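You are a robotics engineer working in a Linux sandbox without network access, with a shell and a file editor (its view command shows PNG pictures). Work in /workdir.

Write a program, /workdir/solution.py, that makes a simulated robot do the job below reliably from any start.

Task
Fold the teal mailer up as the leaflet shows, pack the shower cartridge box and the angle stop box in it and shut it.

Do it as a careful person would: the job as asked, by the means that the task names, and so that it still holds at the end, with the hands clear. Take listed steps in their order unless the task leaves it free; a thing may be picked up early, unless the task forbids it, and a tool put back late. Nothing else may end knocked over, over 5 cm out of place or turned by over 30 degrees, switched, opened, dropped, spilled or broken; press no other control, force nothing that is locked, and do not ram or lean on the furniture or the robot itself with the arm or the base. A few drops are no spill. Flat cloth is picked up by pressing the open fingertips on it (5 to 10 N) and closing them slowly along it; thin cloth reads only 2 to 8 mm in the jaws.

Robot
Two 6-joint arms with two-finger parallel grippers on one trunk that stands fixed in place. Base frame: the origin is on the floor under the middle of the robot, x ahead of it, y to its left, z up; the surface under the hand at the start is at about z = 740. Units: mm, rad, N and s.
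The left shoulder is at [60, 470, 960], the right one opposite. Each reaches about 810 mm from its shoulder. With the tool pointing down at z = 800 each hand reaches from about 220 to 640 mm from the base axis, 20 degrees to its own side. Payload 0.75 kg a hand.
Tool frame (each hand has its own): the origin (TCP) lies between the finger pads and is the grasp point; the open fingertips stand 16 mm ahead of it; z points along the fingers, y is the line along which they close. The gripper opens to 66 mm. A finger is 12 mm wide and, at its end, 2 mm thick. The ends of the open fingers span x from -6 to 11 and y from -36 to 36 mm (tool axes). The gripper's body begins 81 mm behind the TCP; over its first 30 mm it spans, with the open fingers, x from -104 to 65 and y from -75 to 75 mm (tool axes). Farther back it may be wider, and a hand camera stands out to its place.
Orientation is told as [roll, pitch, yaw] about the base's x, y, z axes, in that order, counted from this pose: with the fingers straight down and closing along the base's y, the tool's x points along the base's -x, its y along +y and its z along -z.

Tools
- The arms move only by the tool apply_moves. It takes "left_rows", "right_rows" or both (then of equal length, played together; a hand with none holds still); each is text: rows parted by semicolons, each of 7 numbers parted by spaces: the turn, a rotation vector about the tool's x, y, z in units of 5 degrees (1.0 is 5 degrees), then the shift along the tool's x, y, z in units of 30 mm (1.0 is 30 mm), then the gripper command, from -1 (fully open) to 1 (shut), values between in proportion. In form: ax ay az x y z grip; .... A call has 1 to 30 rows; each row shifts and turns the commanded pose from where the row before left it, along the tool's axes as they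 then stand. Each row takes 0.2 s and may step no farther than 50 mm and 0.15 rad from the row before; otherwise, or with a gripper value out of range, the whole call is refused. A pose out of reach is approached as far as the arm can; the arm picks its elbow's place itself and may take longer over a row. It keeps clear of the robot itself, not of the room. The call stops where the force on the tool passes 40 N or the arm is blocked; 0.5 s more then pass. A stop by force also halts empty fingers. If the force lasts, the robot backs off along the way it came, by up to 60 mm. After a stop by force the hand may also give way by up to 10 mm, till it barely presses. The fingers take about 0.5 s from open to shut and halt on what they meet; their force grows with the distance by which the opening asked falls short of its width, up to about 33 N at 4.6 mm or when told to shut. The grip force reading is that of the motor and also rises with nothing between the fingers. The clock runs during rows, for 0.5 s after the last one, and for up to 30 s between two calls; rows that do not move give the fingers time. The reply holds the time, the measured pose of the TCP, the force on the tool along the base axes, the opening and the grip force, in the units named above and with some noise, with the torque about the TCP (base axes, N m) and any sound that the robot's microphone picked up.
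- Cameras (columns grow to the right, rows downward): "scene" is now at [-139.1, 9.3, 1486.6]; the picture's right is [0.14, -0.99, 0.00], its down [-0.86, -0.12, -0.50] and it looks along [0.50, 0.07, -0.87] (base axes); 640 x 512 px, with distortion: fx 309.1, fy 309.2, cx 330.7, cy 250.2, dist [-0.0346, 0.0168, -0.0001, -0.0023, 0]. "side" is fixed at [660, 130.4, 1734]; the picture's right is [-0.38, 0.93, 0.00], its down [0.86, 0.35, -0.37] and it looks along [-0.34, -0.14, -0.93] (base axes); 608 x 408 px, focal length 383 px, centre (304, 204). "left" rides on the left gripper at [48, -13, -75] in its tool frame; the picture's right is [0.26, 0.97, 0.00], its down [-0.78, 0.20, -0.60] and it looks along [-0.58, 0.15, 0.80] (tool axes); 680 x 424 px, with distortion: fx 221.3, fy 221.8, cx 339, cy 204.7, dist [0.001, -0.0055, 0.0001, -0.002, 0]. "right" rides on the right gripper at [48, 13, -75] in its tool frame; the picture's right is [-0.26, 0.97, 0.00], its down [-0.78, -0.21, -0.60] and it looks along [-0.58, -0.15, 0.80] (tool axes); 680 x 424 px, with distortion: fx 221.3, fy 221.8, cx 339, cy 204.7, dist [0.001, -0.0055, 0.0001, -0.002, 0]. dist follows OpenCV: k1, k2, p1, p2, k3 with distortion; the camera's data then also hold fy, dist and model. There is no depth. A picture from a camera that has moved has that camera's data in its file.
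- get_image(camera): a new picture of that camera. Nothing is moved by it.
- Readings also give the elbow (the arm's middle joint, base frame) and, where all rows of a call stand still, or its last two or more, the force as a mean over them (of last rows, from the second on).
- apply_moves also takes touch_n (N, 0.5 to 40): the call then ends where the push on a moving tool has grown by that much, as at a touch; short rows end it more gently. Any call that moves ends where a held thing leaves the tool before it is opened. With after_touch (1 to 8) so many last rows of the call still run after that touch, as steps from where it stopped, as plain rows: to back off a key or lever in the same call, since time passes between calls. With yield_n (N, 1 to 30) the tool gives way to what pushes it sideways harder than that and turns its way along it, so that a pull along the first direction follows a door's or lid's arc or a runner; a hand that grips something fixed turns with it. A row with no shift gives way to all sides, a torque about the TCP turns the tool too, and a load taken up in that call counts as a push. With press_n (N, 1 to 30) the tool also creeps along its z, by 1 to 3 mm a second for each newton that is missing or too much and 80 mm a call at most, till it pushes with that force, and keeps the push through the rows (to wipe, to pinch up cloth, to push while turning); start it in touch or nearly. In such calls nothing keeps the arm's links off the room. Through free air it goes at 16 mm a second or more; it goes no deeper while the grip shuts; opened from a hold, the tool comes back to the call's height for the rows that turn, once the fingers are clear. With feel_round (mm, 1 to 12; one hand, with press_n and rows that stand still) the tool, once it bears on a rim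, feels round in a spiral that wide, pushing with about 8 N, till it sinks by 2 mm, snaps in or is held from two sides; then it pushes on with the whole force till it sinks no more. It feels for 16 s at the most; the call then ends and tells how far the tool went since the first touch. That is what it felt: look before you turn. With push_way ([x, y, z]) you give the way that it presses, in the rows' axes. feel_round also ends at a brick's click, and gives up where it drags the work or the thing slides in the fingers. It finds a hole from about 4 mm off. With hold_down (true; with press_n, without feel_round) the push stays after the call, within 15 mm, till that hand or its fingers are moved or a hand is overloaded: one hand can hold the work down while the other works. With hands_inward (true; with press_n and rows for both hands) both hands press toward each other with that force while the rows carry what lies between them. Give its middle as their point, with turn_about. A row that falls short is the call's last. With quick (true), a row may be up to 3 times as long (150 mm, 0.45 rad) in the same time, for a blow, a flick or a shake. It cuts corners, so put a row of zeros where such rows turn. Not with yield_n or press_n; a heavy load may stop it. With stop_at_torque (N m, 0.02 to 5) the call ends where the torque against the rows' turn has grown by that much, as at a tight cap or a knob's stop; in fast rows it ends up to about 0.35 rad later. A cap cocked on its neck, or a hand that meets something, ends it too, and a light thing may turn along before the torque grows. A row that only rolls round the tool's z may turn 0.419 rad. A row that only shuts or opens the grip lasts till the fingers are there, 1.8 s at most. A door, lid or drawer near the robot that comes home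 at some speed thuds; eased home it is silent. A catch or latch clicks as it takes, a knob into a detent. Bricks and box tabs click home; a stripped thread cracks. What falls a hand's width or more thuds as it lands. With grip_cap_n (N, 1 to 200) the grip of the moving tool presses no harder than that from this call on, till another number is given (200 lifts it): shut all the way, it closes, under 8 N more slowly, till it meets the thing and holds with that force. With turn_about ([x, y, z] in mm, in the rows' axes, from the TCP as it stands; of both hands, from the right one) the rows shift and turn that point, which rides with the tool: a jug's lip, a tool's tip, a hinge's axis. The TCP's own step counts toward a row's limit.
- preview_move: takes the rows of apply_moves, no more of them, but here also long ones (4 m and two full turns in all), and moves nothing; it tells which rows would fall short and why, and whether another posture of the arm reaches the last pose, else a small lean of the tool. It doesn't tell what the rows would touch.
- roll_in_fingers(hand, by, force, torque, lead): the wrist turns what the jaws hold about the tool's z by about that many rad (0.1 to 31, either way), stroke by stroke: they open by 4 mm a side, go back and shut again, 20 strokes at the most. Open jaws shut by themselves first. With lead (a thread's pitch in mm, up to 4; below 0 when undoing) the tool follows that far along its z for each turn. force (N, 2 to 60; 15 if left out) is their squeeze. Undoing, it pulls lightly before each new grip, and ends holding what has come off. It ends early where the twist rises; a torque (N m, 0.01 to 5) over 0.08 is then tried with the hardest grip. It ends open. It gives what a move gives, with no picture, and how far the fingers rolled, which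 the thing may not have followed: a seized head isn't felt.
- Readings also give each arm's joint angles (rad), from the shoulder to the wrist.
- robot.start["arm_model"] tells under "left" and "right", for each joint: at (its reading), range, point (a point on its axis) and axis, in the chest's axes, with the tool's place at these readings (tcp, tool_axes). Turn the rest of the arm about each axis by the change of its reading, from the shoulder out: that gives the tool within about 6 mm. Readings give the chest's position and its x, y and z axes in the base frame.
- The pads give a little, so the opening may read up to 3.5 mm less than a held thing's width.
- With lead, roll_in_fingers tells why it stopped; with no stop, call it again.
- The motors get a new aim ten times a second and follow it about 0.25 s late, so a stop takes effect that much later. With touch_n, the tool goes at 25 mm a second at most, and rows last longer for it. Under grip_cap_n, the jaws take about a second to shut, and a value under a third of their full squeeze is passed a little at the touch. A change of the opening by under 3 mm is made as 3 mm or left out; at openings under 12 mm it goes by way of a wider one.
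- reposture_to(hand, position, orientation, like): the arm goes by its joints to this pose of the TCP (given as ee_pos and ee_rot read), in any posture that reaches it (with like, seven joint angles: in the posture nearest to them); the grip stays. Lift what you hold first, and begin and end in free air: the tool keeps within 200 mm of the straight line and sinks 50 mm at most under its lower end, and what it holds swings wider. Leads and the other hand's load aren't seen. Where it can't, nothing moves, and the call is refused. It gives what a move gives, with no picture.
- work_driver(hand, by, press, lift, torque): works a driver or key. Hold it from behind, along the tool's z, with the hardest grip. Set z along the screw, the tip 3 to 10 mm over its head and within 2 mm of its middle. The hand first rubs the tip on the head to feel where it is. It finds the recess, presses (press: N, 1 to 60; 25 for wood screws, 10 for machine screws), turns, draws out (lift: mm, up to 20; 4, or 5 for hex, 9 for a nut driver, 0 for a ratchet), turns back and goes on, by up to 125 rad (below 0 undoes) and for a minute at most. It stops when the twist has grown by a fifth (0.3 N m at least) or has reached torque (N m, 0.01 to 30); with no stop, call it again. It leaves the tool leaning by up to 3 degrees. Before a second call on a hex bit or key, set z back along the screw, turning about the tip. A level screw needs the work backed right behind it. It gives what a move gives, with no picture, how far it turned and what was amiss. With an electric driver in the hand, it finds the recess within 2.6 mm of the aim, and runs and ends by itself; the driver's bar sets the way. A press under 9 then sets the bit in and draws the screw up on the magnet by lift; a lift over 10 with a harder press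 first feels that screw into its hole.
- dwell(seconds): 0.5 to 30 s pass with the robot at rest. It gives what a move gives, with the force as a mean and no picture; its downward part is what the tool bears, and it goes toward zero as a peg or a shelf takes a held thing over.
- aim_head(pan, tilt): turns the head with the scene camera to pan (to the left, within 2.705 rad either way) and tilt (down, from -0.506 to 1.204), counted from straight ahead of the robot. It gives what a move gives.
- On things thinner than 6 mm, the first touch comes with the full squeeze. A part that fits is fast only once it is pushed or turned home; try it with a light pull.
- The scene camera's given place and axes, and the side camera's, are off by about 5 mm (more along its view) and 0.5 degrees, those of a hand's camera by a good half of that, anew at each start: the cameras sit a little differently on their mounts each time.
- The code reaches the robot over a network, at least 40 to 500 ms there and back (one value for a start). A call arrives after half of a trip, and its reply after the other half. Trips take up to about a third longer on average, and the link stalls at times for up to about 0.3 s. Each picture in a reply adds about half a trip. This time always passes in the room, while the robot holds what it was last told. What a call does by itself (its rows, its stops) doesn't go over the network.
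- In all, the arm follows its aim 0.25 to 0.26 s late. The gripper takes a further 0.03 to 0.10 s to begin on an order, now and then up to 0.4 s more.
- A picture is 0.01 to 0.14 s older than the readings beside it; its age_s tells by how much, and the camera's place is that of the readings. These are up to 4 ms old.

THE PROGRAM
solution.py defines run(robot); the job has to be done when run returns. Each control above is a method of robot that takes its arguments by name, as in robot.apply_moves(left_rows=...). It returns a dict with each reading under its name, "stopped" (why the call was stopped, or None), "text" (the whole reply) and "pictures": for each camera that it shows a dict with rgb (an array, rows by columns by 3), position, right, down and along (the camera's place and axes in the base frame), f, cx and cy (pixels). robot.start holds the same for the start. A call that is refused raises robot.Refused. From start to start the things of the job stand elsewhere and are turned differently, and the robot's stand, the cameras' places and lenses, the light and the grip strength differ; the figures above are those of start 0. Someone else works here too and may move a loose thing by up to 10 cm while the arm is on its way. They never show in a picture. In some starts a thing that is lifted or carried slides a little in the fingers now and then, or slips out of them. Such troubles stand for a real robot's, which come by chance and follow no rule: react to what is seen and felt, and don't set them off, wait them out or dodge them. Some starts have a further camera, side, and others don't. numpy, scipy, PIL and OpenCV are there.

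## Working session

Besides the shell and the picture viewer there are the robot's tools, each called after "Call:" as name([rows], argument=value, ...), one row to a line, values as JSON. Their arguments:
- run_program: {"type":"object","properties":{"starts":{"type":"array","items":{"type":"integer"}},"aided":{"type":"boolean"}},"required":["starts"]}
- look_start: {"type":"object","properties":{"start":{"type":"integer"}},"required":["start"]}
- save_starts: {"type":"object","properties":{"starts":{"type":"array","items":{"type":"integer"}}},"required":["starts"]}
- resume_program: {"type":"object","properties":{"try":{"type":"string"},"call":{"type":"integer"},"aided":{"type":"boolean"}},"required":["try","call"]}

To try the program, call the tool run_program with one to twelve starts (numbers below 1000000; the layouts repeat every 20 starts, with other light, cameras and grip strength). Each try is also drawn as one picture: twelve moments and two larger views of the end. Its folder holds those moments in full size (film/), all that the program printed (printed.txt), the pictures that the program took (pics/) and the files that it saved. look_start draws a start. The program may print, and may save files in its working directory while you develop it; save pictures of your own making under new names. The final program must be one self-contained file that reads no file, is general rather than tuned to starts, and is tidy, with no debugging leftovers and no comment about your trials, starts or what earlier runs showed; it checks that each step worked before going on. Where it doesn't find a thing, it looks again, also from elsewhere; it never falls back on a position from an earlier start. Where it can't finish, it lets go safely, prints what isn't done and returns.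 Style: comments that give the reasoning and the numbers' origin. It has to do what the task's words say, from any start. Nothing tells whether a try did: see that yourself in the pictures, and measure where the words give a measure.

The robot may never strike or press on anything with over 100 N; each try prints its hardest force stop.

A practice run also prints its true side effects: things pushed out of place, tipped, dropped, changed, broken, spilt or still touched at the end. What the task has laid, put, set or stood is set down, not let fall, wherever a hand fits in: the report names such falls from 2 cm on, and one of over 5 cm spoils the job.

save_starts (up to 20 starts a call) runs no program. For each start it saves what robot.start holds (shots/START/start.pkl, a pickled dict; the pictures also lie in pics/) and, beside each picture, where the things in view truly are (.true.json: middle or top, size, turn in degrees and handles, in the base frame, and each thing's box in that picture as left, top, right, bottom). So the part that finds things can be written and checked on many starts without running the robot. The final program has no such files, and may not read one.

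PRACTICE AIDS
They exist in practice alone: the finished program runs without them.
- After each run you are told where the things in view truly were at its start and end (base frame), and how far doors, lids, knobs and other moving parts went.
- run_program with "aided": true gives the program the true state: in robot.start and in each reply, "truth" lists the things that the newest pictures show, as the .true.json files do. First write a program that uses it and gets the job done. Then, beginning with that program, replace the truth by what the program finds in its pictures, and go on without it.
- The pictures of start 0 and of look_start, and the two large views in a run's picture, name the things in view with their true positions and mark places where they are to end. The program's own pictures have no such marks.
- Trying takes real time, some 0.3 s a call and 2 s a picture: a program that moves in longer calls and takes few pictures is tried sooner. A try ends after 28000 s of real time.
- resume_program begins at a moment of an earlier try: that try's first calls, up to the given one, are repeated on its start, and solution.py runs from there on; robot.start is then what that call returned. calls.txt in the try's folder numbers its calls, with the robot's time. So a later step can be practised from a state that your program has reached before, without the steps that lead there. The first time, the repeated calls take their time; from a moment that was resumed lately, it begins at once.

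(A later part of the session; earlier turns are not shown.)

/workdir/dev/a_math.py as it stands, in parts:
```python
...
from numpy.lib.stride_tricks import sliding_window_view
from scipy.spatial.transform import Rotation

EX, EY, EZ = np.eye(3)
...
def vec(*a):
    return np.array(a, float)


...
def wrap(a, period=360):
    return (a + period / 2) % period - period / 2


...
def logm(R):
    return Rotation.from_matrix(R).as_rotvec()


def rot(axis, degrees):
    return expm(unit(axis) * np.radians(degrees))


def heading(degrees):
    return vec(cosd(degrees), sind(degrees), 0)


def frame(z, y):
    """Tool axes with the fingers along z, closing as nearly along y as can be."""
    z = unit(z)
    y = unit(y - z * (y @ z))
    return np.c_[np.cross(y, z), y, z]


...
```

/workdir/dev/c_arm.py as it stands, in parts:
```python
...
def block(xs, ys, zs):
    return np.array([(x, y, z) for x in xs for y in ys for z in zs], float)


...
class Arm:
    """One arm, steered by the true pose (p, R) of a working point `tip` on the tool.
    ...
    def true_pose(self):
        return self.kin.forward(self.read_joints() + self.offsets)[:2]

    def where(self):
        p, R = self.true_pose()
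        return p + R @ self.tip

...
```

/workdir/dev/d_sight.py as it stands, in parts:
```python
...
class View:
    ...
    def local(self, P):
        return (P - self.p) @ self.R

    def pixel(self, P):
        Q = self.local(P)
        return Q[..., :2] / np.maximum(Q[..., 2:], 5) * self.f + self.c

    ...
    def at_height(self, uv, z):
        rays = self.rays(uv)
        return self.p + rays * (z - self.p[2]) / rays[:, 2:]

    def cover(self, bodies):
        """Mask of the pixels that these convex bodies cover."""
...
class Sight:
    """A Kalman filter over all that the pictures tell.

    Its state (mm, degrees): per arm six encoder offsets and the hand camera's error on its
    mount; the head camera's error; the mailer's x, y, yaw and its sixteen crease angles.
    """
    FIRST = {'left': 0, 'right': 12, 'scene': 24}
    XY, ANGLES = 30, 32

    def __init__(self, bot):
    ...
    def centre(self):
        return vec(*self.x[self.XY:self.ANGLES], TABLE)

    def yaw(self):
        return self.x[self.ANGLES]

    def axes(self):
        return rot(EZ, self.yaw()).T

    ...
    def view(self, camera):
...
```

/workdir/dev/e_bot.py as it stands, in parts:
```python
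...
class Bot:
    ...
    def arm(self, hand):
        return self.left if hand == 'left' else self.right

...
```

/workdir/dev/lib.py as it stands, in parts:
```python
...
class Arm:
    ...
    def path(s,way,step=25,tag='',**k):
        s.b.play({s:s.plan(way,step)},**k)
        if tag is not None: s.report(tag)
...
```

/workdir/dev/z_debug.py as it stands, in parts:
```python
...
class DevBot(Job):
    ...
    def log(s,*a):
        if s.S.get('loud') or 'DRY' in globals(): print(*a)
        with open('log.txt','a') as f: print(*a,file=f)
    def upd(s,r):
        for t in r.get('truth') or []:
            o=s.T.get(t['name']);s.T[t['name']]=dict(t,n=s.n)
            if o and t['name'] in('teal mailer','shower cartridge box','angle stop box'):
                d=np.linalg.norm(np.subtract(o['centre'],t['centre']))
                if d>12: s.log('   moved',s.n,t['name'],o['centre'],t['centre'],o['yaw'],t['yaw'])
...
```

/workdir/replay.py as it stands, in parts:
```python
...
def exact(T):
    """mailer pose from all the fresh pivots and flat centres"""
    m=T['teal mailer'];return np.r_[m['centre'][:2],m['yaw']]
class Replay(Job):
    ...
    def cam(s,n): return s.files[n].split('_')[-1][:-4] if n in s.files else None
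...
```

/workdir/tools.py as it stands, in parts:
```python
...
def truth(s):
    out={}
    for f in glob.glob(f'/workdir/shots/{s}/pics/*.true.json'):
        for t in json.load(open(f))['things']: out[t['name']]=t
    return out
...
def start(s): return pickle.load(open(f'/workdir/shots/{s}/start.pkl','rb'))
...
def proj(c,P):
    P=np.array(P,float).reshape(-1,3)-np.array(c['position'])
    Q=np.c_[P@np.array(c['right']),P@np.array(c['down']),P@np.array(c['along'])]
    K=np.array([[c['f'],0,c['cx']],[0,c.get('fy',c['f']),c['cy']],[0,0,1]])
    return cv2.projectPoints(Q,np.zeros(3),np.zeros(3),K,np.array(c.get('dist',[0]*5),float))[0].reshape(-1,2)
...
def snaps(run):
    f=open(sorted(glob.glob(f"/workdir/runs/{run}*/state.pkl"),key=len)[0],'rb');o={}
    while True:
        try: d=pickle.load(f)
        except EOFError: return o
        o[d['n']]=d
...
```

View /workdir/pics/s.png

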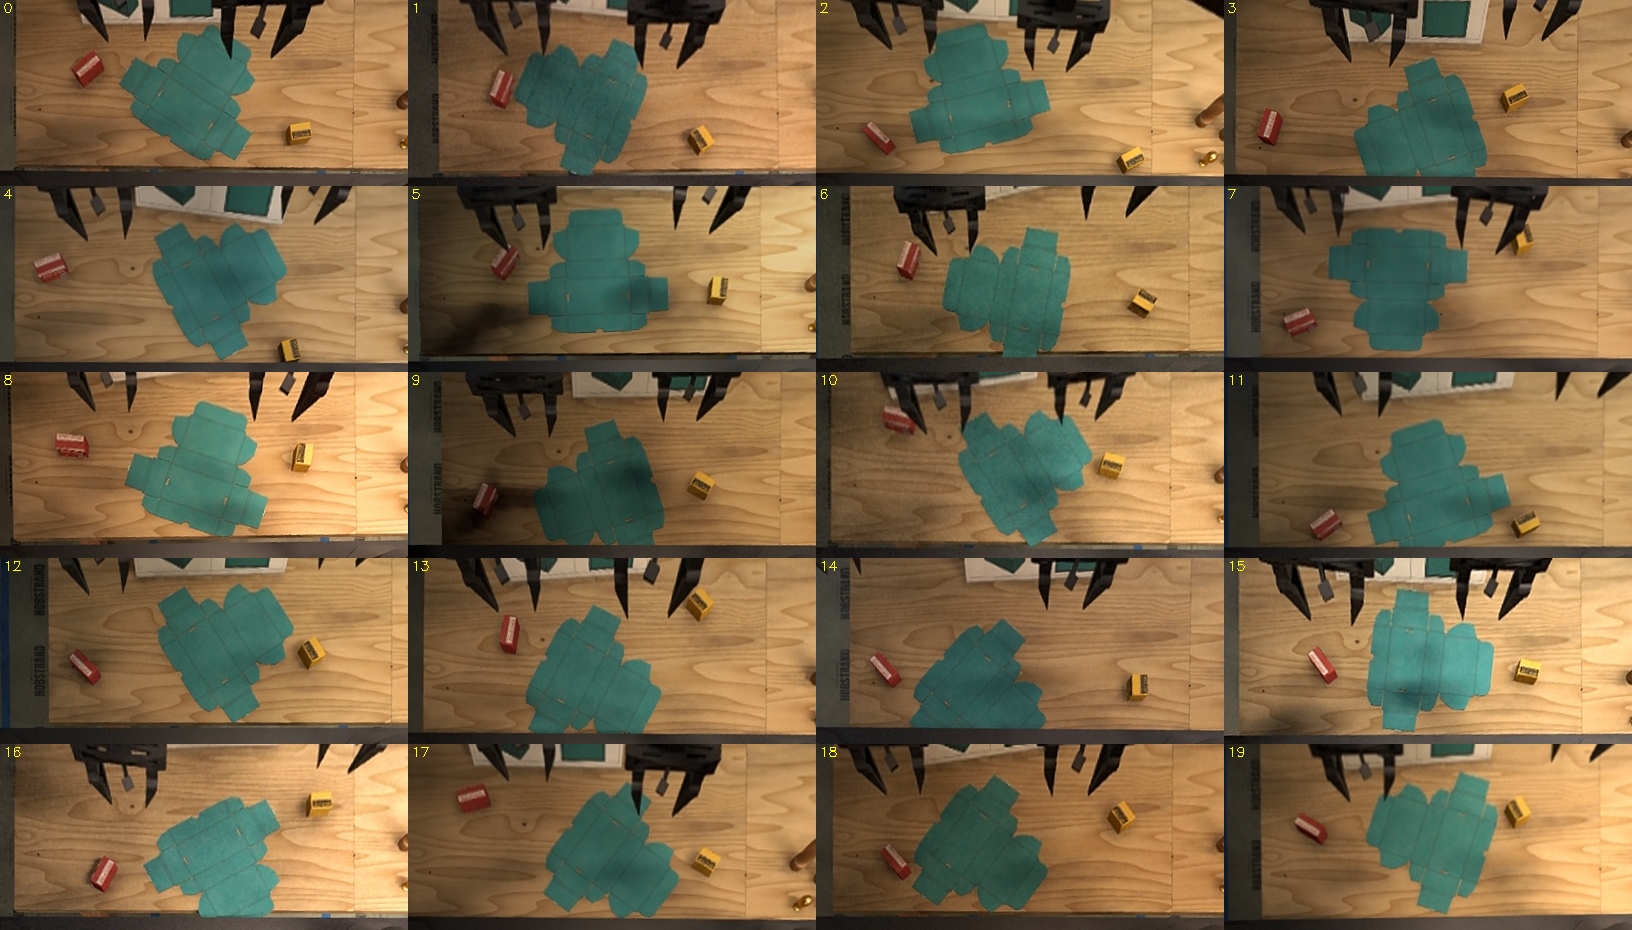

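```bash
cd /workdir && cat > /tmp/col.py <<'E'
import sys;sys.path.insert(0,'/workdir')
from tools import *
np.set_printoptions(precision=2,suppress=True,linewidth=200)
def corners(t):
    a=np.radians(t['yaw']);R=np.array([[np.cos(a),-np.sin(a),0],[np.sin(a),np.cos(a),0],[0,0,1]])
    return np.array([(x,y,z) for x in(-.5,.5) for y in(-.5,.5) for z in(-.5,.5)])*t['size']@R.T+t['centre']
out=[];pts=[[],[],[]]
for s in list(range(20))+list(range(100,120)):
    st=start(s);T=truth(s)
    for cam in('scene','left','right'):
        c=st['pictures'][cam];im=cv2.GaussianBlur(c['rgb'].astype(np.float32),(0,0),.7)+4
        u=np.log(im[...,0]/im[...,1]);v=np.log(im[...,1]/im[...,2])
        X,Y=np.meshgrid(np.arange(260,560,6),np.arange(-450,380,6));uv=proj(c,np.c_[X.ravel(),Y.ravel(),np.full(X.size,740)]).round().astype(int)
        uv=uv[(uv[:,0]>=0)&(uv[:,0]<im.shape[1])&(uv[:,1]>=0)&(uv[:,1]<im.shape[0])]
        wu,wv=u[uv[:,1],uv[:,0]],v[uv[:,1],uv[:,0]];k=(wu>.1)&(wv>.15)&(im[uv[:,1],uv[:,0],0]>50)
        if k.sum()<200: continue
        w=np.median(wu[k]),np.median(wv[k]);out.append((cam=='scene',*w))
        pts[0].append(np.c_[wu[k],wv[k]][::20]-w)
        for i,n in enumerate(('shower cartridge box','angle stop box')):
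            m=np.zeros(u.shape,np.uint8);cv2.fillConvexPoly(m,cv2.convexHull(proj(c,corners(T[n])).round().astype(np.int32)),1);m=cv2.erode(m,np.ones((5,5),np.uint8))>0
            m&=im.max(2)>35
            pts[i+1].append((np.c_[u[m],v[m]]-w)[::3])
out=np.array(out);print('wood',np.percentile(out[:,1:],[0,10,50,90,100],axis=0).T)
im=np.full((600,700,3),255,np.uint8)
for p,col in zip(pts[::-1],((0,190,220),(0,0,220),(0,0,0))):
    for a,b in np.concatenate(p): cv2.circle(im,(int(200+a*300),int(400-b*250)),0,col,-1)
for g in np.arange(-.5,1.6,.25): cv2.putText(im,'%.2f'%g,(int(200+g*300),590),0,.35,(0,0,0));cv2.putText(im,'%.2f'%g,(2,int(400-g*250)),0,.35,(0,0,0))
cv2.imwrite('/workdir/pics/s.png',im)
print(truth(0)['shower cartridge box'],truth(100)['shower cartridge box'],truth(103)['angle stop box'],truth(3)['angle stop box'])
E
python3 /tmp/col.py
```

```text
wood [[0.22 0.25 0.28 0.32 0.36]
 [0.37 0.4  0.44 0.47 0.52]]
{'name': 'shower cartridge box', 'centre': [502.0, 275.0, 757.0], 'size': [80.0, 36.0, 34.0], 'yaw': 131.0, 'tilt': 0, 'foot_top_z': [740.0, 774.0], 'box': [374, 201, 408, 234]} {'name': 'shower cartridge box', 'centre': [502.0, 275.0, 757.0], 'size': [80.0, 36.0, 34.0], 'yaw': 131.0, 'tilt': 0, 'foot_top_z': [740.0, 774.0], 'box': [374, 193, 410, 231]} {'name': 'angle stop box', 'centre': [437.0, -299.0, 756.0], 'size': [58.0, 44.0, 32.0], 'yaw': 116.0, 'tilt': 0, 'foot_top_z': [740.0, 772.0], 'box': [46, 114, 113, 155]} {'name': 'angle stop box', 'centre': [437.0, -299.0, 756.0], 'size': [58.0, 44.0, 32.0], 'yaw': 116.0, 'tilt': 0, 'foot_top_z': [740.0, 772.0], 'box': [49, 116, 117, 147]}
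```

View /workdir/pics/s.png

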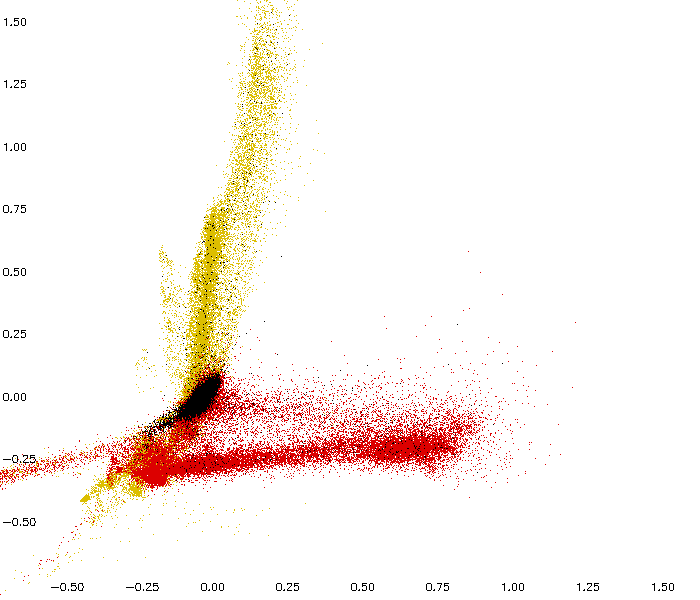

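```bash
cd /workdir && rm -f pics/o*.jpg; python3 replay.py 055_start17 460 700 | cut -c1-200; ls pics/o*.jpg
```

```text
#464 slr 451 0.90 d(2.7 1.3 0.1) rr=89/85 ir=90/94 rl=90/82 il=90/97  1.3s
#489 slr 435 0.82 d(2.3 1.1 0.3) tuck=1/-7 rr=89/85 ir=90/94 rl=90/95 il=90/84  1.4s
#514 slr 407 0.79 d(2.4 1.7 -0.2) tuck=-0/-7 wr=101/91 wl=92/89 rr=89/95 ir=90/84 rl=90/95 il=90/84  0.8s
#536 slr 407 0.80 d(2.4 1.4 -0.1) wl=92/89 rr=89/94 ir=90/85 rl=90/95 il=90/84  1.4s
#562 slr 345 0.67 d(1.1 1.7 0.3) wl=92/89 rr=89/94 ir=90/85 rl=90/95 il=90/84  0.5s
#595 slr 312 0.77 d(2.2 1.4 0.1) tuck=96/98 wl=91/89 rr=89/94 ir=90/85 rl=90/95 il=89/84  0.4s
#620 slr 366 0.83 d(2.4 1.7 0.0) tuck=95/88 wl=91/89 rr=89/94 ir=90/85 rl=90/95 il=89/84  0.4s
pics/o464_left.jpg
pics/o464_right.jpg
pics/o464_scene.jpg
pics/o489_left.jpg
pics/o489_right.jpg
pics/o489_scene.jpg
pics/o514_left.jpg
pics/o514_right.jpg
pics/o514_scene.jpg
pics/o536_left.jpg
pics/o536_right.jpg
pics/o536_scene.jpg
pics/o562_left.jpg
pics/o562_right.jpg
pics/o562_scene.jpg
pics/o595_left.jpg
pics/o595_right.jpg
pics/o595_scene.jpg
pics/o620_left.jpg
pics/o620_right.jpg
pics/o620_scene.jpg
```

```bash
cd /workdir && python3 - <<'E'
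import cv2,numpy as np
rows=[]
for n in (514,562,620):
    r=[]
    for c,(x0,y0,w,h) in (('left',(480,180,500,560)),('right',(380,180,500,560)),('scene',(560,340,250,280))):
        im=cv2.imread(f'pics/o{n}_{c}.jpg')[y0:y0+h,x0:x0+w];im=cv2.resize(im,(430,480),interpolation=cv2.INTER_AREA if c!='scene' else cv2.INTER_CUBIC);r.append(np.clip(im*1.5,0,255).astype(np.uint8))
    rows.append(np.hstack(r))
cv2.imwrite('pics/s.png',np.vstack(rows))
E
```

```text
(no output)
```

View /workdir/pics/s.png

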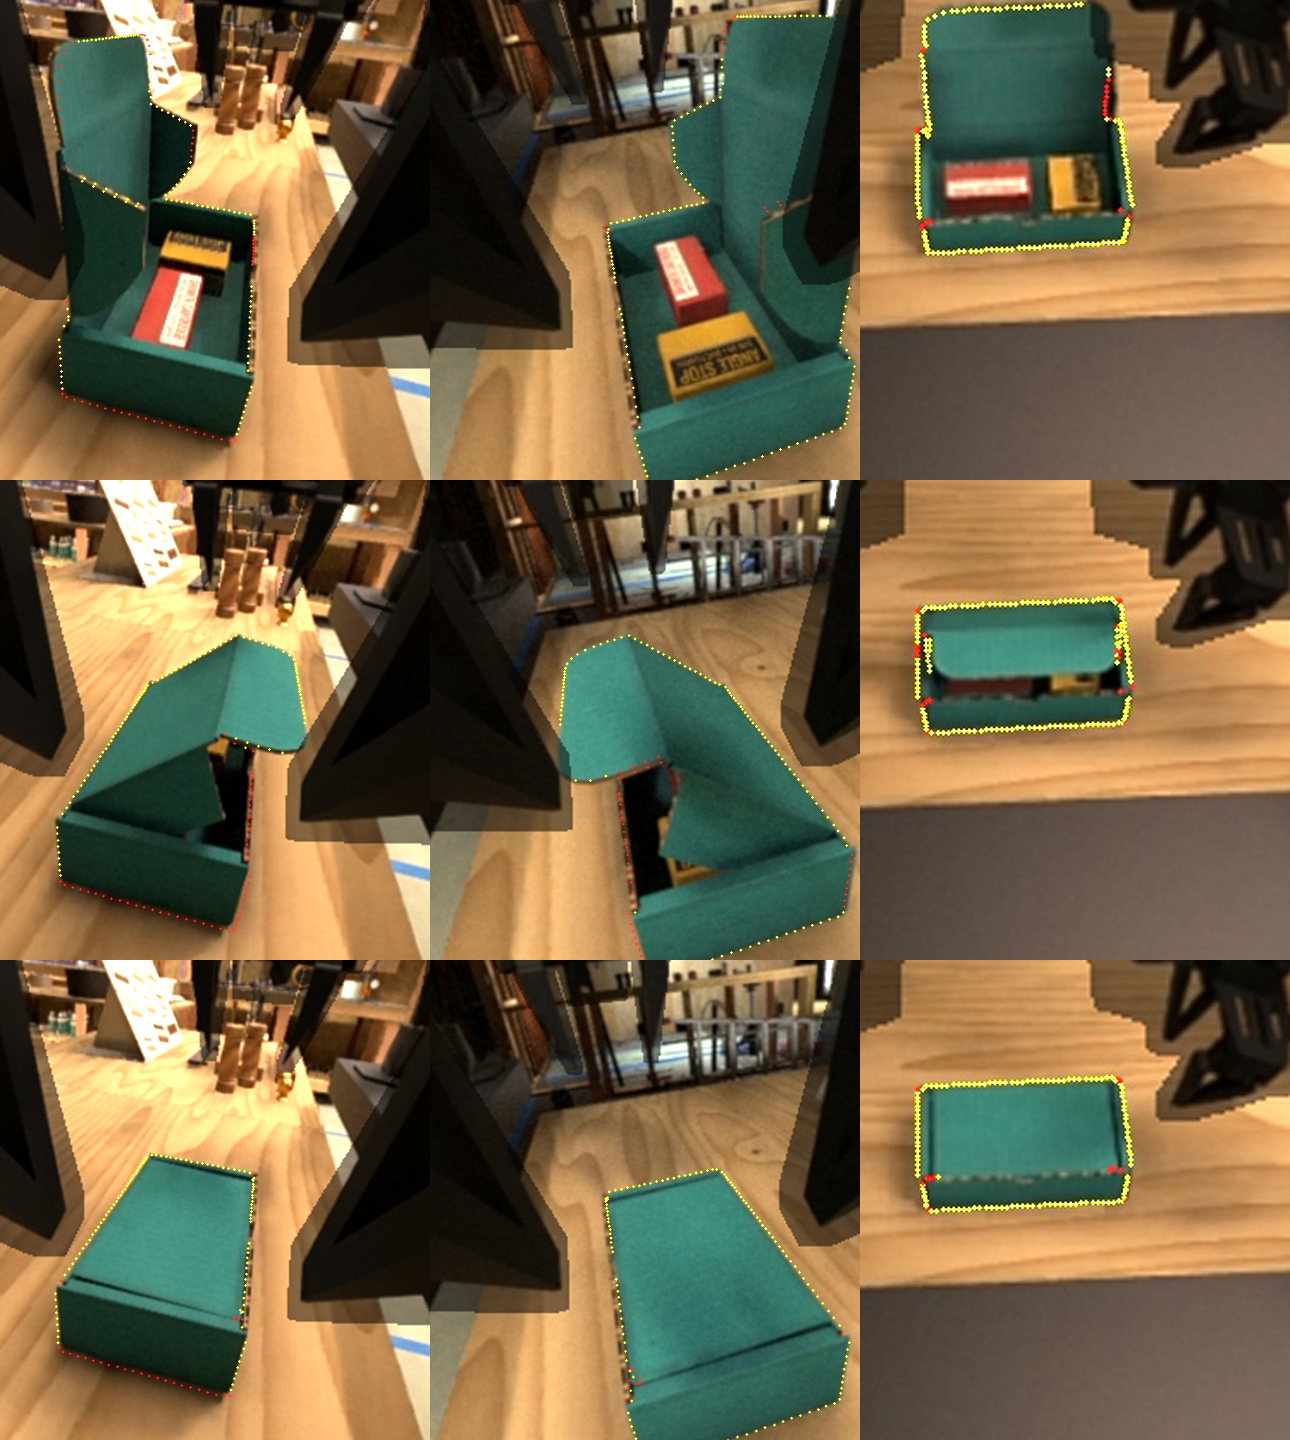

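```bash
cd /workdir && cp -r dev old/dev_056 && python3 - <<'E'
s=open('dev/a_math.py').read()
s=s.replace("from scipy.spatial.transform import Rotation\n","from scipy.optimize import least_squares\nfrom scipy.spatial.transform import Rotation\n")
open('dev/a_math.py','w').write(s)
s=open('dev/d_sight.py').read()
s+='''

class Box:
    """A thing to pack: a cuboid that its colour tells from the wood."""
    WAYS = np.array([heading(a)[:2] for a in range(0, 360, 12)]).T

    def __init__(self, name, size, tint):
        self.name, self.size, self.tint = name, vec(*size), tint
        self.p = self.R = None

    def corners(self, p, R):
        return p + block(*[(-0.5, 0.5)] * 3) * self.size @ R.T

    def patches(self, view, zone):
        """Pixels of the largest patches of its colour that show within a convex zone."""
        red, green, blue = np.moveaxis(np.log(view.soft + 6), 2, 0)
        mask = cv2.morphologyEx(np.uint8(self.tint(red - green, green - blue)), cv2.MORPH_CROSS, np.ones((1, 1)))
        mask = cv2.medianBlur(mask & view.cover([zone]), 3)
        # The label may cut a patch in two, 25 mm apart.
        gap = int(25 * view.f[0] / max(view.p[2] - zone[:, 2].mean(), 80))
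        labels = cv2.connectedComponents(cv2.dilate(mask, np.ones((gap, gap), np.uint8)))[1] * mask
        areas = np.bincount(labels.ravel())[1:]
        return [np.argwhere(labels == i + 1)[:, ::-1] for i in np.argsort(-areas)[:3] if areas[i] > 25]

    def fit(self, view, patch, pose, guess):
        """Match how far the patch and the cuboid reach in thirty directions; gives the misfit, place and axes."""
        seen = (patch @ self.WAYS).max(0) + 0.5
        scale = 1.2 + 0.7 * view.f[0] / view.local(pose(guess)[0])[2]  # px: blur and 0.7 mm

        def misfit(x):
            beyond = (seen - (view.pixel(self.corners(*pose(x))) @ self.WAYS).max(0)) / scale
            # Parts may be hidden, so falling short counts for little.
            return np.where(beyond > 0, beyond, np.tanh(beyond))

        found = least_squares(misfit, guess, max_nfev=40)
        return np.mean(found.fun ** 2), *pose(found.x)

    def find(self, view, zone, floor):
        """Look for it lying within the zone on a surface at that height."""
        height = floor + self.size[2] / 2
        fits = [self.fit(view, patch, lambda x: (vec(*x[:2], height), rot(EZ, x[2])), vec(*view.at_height(patch.mean(0), height)[0, :2], yaw))
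                for patch in self.patches(view, zone) for yaw in range(0, 180, 30)]
        return self.take(fits)

    def find_held(self, view, p, R):
        """Look for it between the jaws, where it can only have slid along the pads or swung between them."""
        def pose(x):
            return self.p + R @ vec(x[0], 0, x[1]), rot(R[:, 1], x[2]) @ self.R

        patches = self.patches(view, p + block((-70, 45), (-30, 30), (-25, 60)) @ R.T)[:1]
        return self.take([self.fit(view, patch, pose, vec(0, 0, swing)) for patch in patches for swing in (0, -20, 20)])

    def take(self, fits):
        misfit, p, R = min(fits, key=lambda fit: fit[0], default=(np.inf, None, None))
        self.misfit = misfit  # DEV
        if misfit < 0.6:
            self.p, self.R = p, R
        return misfit < 0.6


def boxes():
    """The two boxes (mm). Wood has log(red/green) about 0.3 and log(green/blue) about 0.45."""
    return (Box('shower cartridge box', (80, 36, 34), lambda rg, gb: rg - 0.6 * gb > 0.3),
            Box('angle stop box', (58, 44, 32), lambda rg, gb: gb + np.minimum(rg, 0) - np.abs(rg) > 0.45))
'''
s=s.replace("cv2.morphologyEx(np.uint8(self.tint(red - green, green - blue)), cv2.MORPH_CROSS, np.ones((1, 1)))\n        mask = cv2.medianBlur(mask & view.cover([zone]), 3)","cv2.medianBlur(np.uint8(self.tint(red - green, green - blue)) & view.cover([zone]), 3)")
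open('dev/d_sight.py','w').write(s)
E
cat > /tmp/tb.py <<'E'
import sys;sys.path.insert(0,'/workdir')
from replay import *
from tools import start,truth
np.set_printoptions(precision=1,suppress=True,linewidth=200)
class B(Job):
    def __init__(s,st): s.robot=None;s.reading=st;s.arms=s.left,s.right=Arm(s,'left'),Arm(s,'right');s.sight=Sight(s)
    def picture(s,c): return s.reading['pictures'][c]
    def debug_fit(s,v,x,h,sh): s.sh=(h,round(sh,2))
for n in list(range(20))+list(range(100,120)):
    b=B(start(n));T=truth(n);v=b.sight.view('scene');t0=time.time();ok=b.sight.find([v],True);m=T['teal mailer']
    d=b.sight.centre()[:2]-m['centre'][:2]
    o=f"{n} {ok} {b.sh} {d} {wrap(b.sight.yaw()-m['yaw']):.1f}"
    for x in boxes():
        k=x.find(v,block((180,680),(-530,530),(740,775)),740);t=T[x.name]
        o+=f" | {x.misfit:.2f}"+(f" {x.p[:2]-t['centre'][:2]-d} {wrap(np.degrees(np.arctan2(x.R[1,0],x.R[0,0]))-t['yaw'],180):.0f}" if k else ' NO')
    print(o)
E
python3 /tmp/tb.py
```

```text
0 True (231, np.float64(0.98)) [7.2 1.9] -1.1 | 0.09 [ 2.4 -3.1] 2 | 0.45 [4.  3.7] 83
1 True (215, np.float64(0.97)) [-4.2  9.3] 1.0 | 0.20 [-1.8  0.6] 4 | 0.45 [ 6.4 -5.8] 81
2 True (233, np.float64(0.98)) [3.9 4.6] -1.0 | 0.28 [ 4.4 -0. ] -1 | 0.41 [4.3 6.8] 87
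3 True (186, np.float64(0.67)) [-4.5  8.1] 0.1 | 0.10 [4.8 1.7] -1 | 0.34 [-1.6 -2.1] 4
4 True (258, np.float64(0.98)) [-5.4  3.2] -0.6 | 0.36 [-2.9 -2.9] -13 | 0.52 [-9.3 15.1] 13
5 True (243, np.float64(0.98)) [ 0.9 10.1] 0.0 | 0.35 [1.4 1.4] 8 | 0.41 [ 6.2 -1.4] -4
6 True (211, np.float64(0.86)) [8.6 1.2] 0.4 | 0.37 [0.6 1. ] 12 | 0.50 [-10.4  10.3] 1
7 True (236, np.float64(0.98)) [ 9.4 -5.4] 0.3 | 0.35 [-0.7 -0.7] -8 | 0.57 [-24.7  12.9] 30
8 True (244, np.float64(0.98)) [5.5 5.7] 0.7 | 0.25 [-3.4  2.6] -3 | 0.46 [ 2.3 -7.2] -78
9 True (223, np.float64(0.81)) [8.2 2.7] -0.0 | 4.48 NO | 0.32 [2.4 0.5] -1
10 True (228, np.float64(0.98)) [-3.1  0.9] 0.1 | 0.38 [-2.1 -2.3] -12 | 0.38 [ 2.4 -0. ] -0
11 True (238, np.float64(0.9)) [-2.2 -6.2] 0.3 | 0.46 [-4.8 -1.1] 23 | 0.38 [ 4.7 -4.9] 4
12 True (258, np.float64(0.98)) [7.1 3.5] 0.5 | 0.33 [0.3 0.8] 3 | 0.26 [ 2.1 -1.8] -2
13 True (219, np.float64(0.85)) [-3.1 -2.1] -0.8 | 0.23 [1.4 0.8] -1 | 0.38 [-9.6  3.4] 83
14 True (167, np.float64(0.6)) [13.  -1.1] -0.1 | 0.23 [1.9 0.5] 3 | 0.50 [-13.2  14.6] 18
15 True (259, np.float64(1.0)) [-7.6  0.8] -0.2 | 0.28 [0.3 3.1] 1 | 0.25 [ 4.6 -0.8] -0
16 True (219, np.float64(0.81)) [5.8 7. ] 0.3 | 0.13 [ 2.4 -0.8] -0 | 0.40 [-4.6  2.3] 21
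17 True (224, np.float64(0.99)) [1.8 2.5] 0.2 | 0.16 [ 3.7 -0.9] -2 | 0.32 [-0.4  0.3] 1
18 True (253, np.float64(0.98)) [ 3.3 -0.6] -0.3 | 0.28 [2.9 0.3] 1 | 0.36 [-6.9  5.4] 83
19 True (244, np.float64(0.97)) [ 8.  -3.4] 1.0 | 0.34 [-4.8 -1.3] -2 | 0.34 [ 8.  -0.9] -4
100 True (256, np.float64(0.98)) [ 0.  -8.5] -0.7 | 0.21 [-0.1 -1.2] 4 | 0.38 [ 1.6 -2.7] 6
101 True (252, np.float64(0.98)) [-6.7  4.5] 0.5 | 0.29 [ 1.7 -0.2] 5 | 0.48 [-3.1 -1.4] 0
102 True (252, np.float64(0.98)) [4.3 6. ] -0.7 | 0.31 [2.5 0. ] -1 | 0.50 [ 7.4 18.7] -53
103 True (187, np.float64(0.67)) [-1.8 -0.5] 0.4 | 0.07 [1.9 2.6] 1 | 0.41 [ 0.6 -3.3] 5
104 True (250, np.float64(0.98)) [6.  4.7] -0.5 | 0.48 [-5.3 -4.9] 26 | 0.55 [-3.9  4.6] -16
105 True (256, np.float64(0.97)) [ 1.7 -5.8] -0.6 | 0.42 [ 3.7 -2.8] 10 | 0.50 [-7.1 16.9] 23
106 True (238, np.float64(0.87)) [-4.7 -5.7] -0.2 | 0.36 [ 4.  -1.9] 6 | 0.54 [-18.3  17.9] -14
107 True (237, np.float64(0.98)) [ 2.8 -1.9] -0.0 | 0.33 [-1.1  1.1] -9 | 0.43 [ 2.2 -1.9] -13
108 True (255, np.float64(0.97)) [-6.5 -2. ] -0.2 | 0.23 [ 1.2 -0.9] -2 | 0.49 [ -4.2 -10.3] -83
109 True (203, np.float64(0.8)) [-8.4  8.9] 0.5 | 0.36 [-1.7 -0.6] 11 | 0.54 [-3.1 -1.6] -21
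110 True (215, np.float64(0.99)) [ 5.6 -1.7] 0.2 | 0.37 [-6.9 -0.9] -14 | 0.49 [-14.4  -5.4] -30
111 True (237, np.float64(0.88)) [-0.1  4.4] 0.0 | 0.32 [-0.5 -0.9] 6 | 0.52 [-17.7   2.5] -21
112 True (224, np.float64(0.99)) [-2.3  5.3] 1.0 | 0.24 [-1.9 -0.8] 3 | 0.42 [-5.1  5.6] 89
113 True (199, np.float64(0.87)) [ 8.2 -7.3] -0.3 | 0.19 [-0.8  1.1] 1 | 0.34 [-3.1  2.4] 87
114 True (167, np.float64(0.61)) [4.8 3.5] 0.5 | 0.42 [-2.6  2.6] 8 | 0.47 [-6.2 12.3] 17
115 True (267, np.float64(1.0)) [ 4.6 -7.6] -0.3 | 0.29 [-1.8 -0.4] 1 | 0.39 [ 5.9 -0.7] -6
116 True (218, np.float64(0.82)) [ 6.2 -2.8] 0.6 | 0.14 [ 0.6 -0.3] -0 | 0.37 [-8.5  2.1] -88
117 True (253, np.float64(0.99)) [-8.   2.4] 0.2 | 0.19 [ 2.2 -0.2] -8 | 0.34 [ 0.7 -0.7] 0
118 True (245, np.float64(0.99)) [-1.7  4.9] -0.1 | 0.45 [-8.   5.9] 16 | 0.33 [2.4 2. ] -8
119 True (248, np.float64(0.98)) [4.8 7.7] 0.4 | 0.18 [ 0.1 -0.2] 1 | 0.38 [-8.1  6.9] -89
```

```bash
cd /workdir && cat > /tmp/tb2.py <<'E'
import sys;sys.path.insert(0,'/workdir')
from replay import *
from tools import start,truth
class B(Job):
    def __init__(s,st): s.robot=None;s.reading=st;s.arms=s.left,s.right=Arm(s,'left'),Arm(s,'right');s.sight=Sight(s)
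    def picture(s,c): return s.reading['pictures'][c]
    def debug_fit(s,v,x,h,sh): s.sh=(h,round(sh,2))
rows=[]
for n in (0,4,6,9,14,106,111,119):
    b=B(start(n));T=truth(n);v=b.sight.view('scene');r=[]
    for x in boxes():
        u,w=v.pixel(np.array(T[x.name]['centre'])).astype(int);c=lambda im:cv2.resize(im[w-22:w+22,u-22:u+22],(176,176),interpolation=cv2.INTER_NEAREST)
        red,green,blue=np.moveaxis(np.log(v.soft+6),2,0);m=np.uint8(x.tint(red-green,green-blue))*255
        r+=[c(v.rgb[...,::-1]),c(np.dstack([m]*3))]
    rows.append(np.hstack(r))
cv2.imwrite('/workdir/pics/s.png',np.hstack([np.vstack(rows[:4]),np.vstack(rows[4:])]))
E
python3 /tmp/tb2.py
```

```text
(no output)
```

View /workdir/pics/s.png

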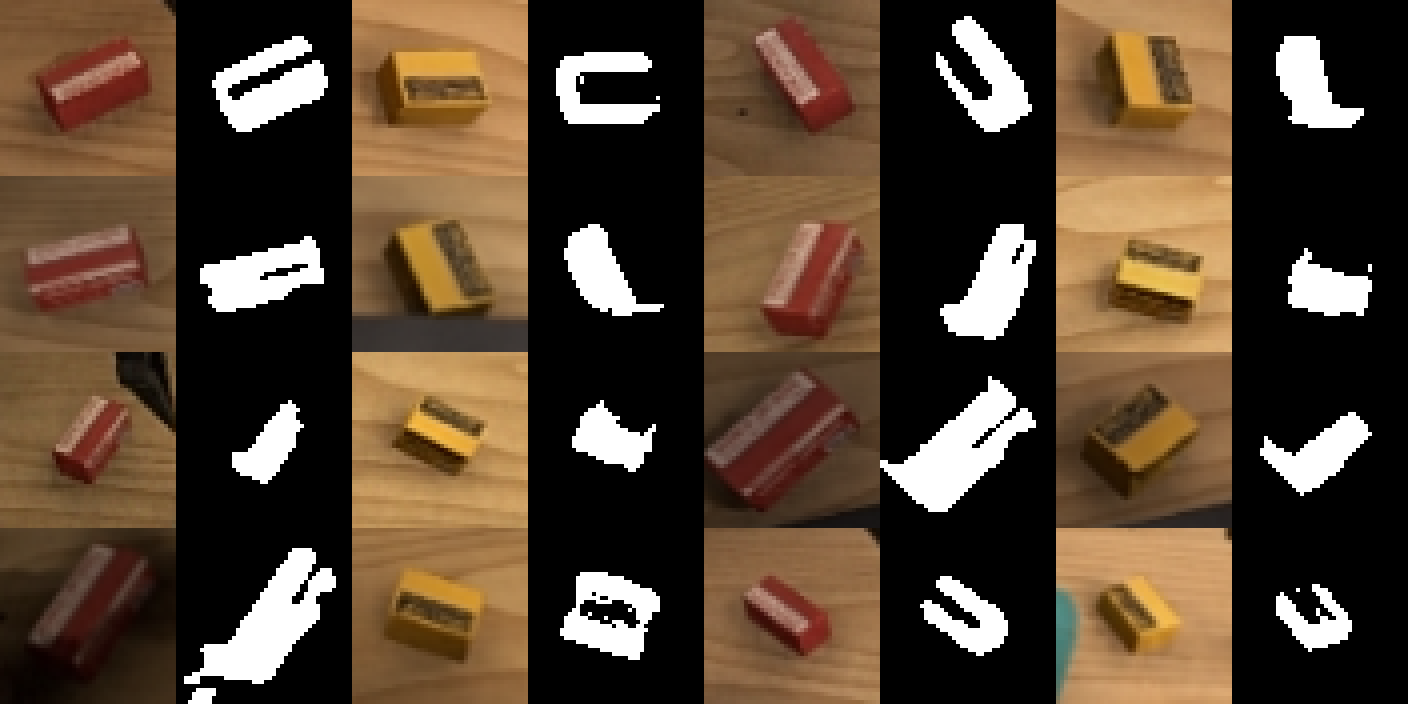

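```bash
cd /workdir && cat > /tmp/tb3.py <<'E'
import sys;sys.path.insert(0,'/workdir')
from replay import *
np.set_printoptions(precision=1,suppress=True,linewidth=200)
b=Replay('055_start17');b.sight.x=b.snaps[410]['parts'][2]['x'];ims=[]
for a,v in zip(b.arms,b.snaps[410]['parts']): a.offsets=v['offsets']
R,Y=boxes()
for n,x,held in ((411,R,0),(416,R,0),(420,R,1),(425,R,1),(439,Y,0),(442,Y,0),(446,Y,1),(452,Y,1),(463,R,2),(464,Y,2)):
    b.n=n-1;v=b.sight.view(b.cam(n));t=b.T[x.name];arm=b.arm(b.cam(n));p,Q=arm.true_pose()
    if held==1:
        t=[t for t in [b.T[x.name]]][0];x.p,x.R=p+Q@vec(3,0,3),frame(-Q[:,2],Q[:,1]);k=x.find_held(v,p,Q)
        o=f'in hand {(x.p-p)@Q} {np.degrees(logm(frame(-Q[:,2],Q[:,1]).T@x.R))}'
    else: k=x.find(v,block((180,680),(-530,530),(740,775)),740+3*(held==2));o=''
    print(n,k,'%.2f'%x.misfit,x.p-t['centre'],'%.1f'%wrap(np.degrees(np.arctan2(x.R[1,0],x.R[0,0]))-t['yaw'],180),o)
    red,green,blue=np.moveaxis(np.log(v.soft+6),2,0);m=cv2.medianBlur(np.uint8(x.tint(red-green,green-blue)),3)
    im=np.clip(v.rgb*1.3,0,255).astype(np.uint8);im[m>0]=(im[m>0]*.5+(0,0,127));uv=v.pixel(x.corners(x.p,x.R));cv2.polylines(im,[cv2.convexHull(uv.round().astype(np.int32))],True,(0,255,0))
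    c=uv.mean(0).astype(int);im=np.pad(im,((150,150),(150,150),(0,0)))[c[1]:c[1]+300,c[0]:c[0]+300];ims.append(im[...,::-1])
cv2.imwrite('/workdir/pics/s.png',np.vstack([np.hstack(ims[:5]),np.hstack(ims[5:])]))
E
python3 /tmp/tb3.py
```

```text
411 True 0.24 [1.1 2.3 0. ] -0.3 
416 True 0.28 [1.2 2.2 0. ] -0.2 
420 False 0.73 [ 2.1 -1.4 13.5] 0.2 in hand [3. 0. 3.] [0. 0. 0.]
425 False 0.80 [-2.5 -2.9 11.7] 0.5 in hand [3. 0. 3.] [0. 0. 0.]
439 True 0.32 [4.4 2.8 0. ] -0.8 
442 False 6.96 [4.4 2.8 0. ] -0.8 
446 False 0.82 [ 1.7 -1.7 12.9] 0.5 in hand [3. 0. 3.] [0. 0. 0.]
452 False 0.76 [ 4.2  1.3 12.9] 0.9 in hand [ 3. -0.  3.] [0. 0. 0.]
463 True 0.56 [ 4.6 -5.   0. ] -3.9 
464 True 0.53 [3.  0.4 0. ] -2.4 
```

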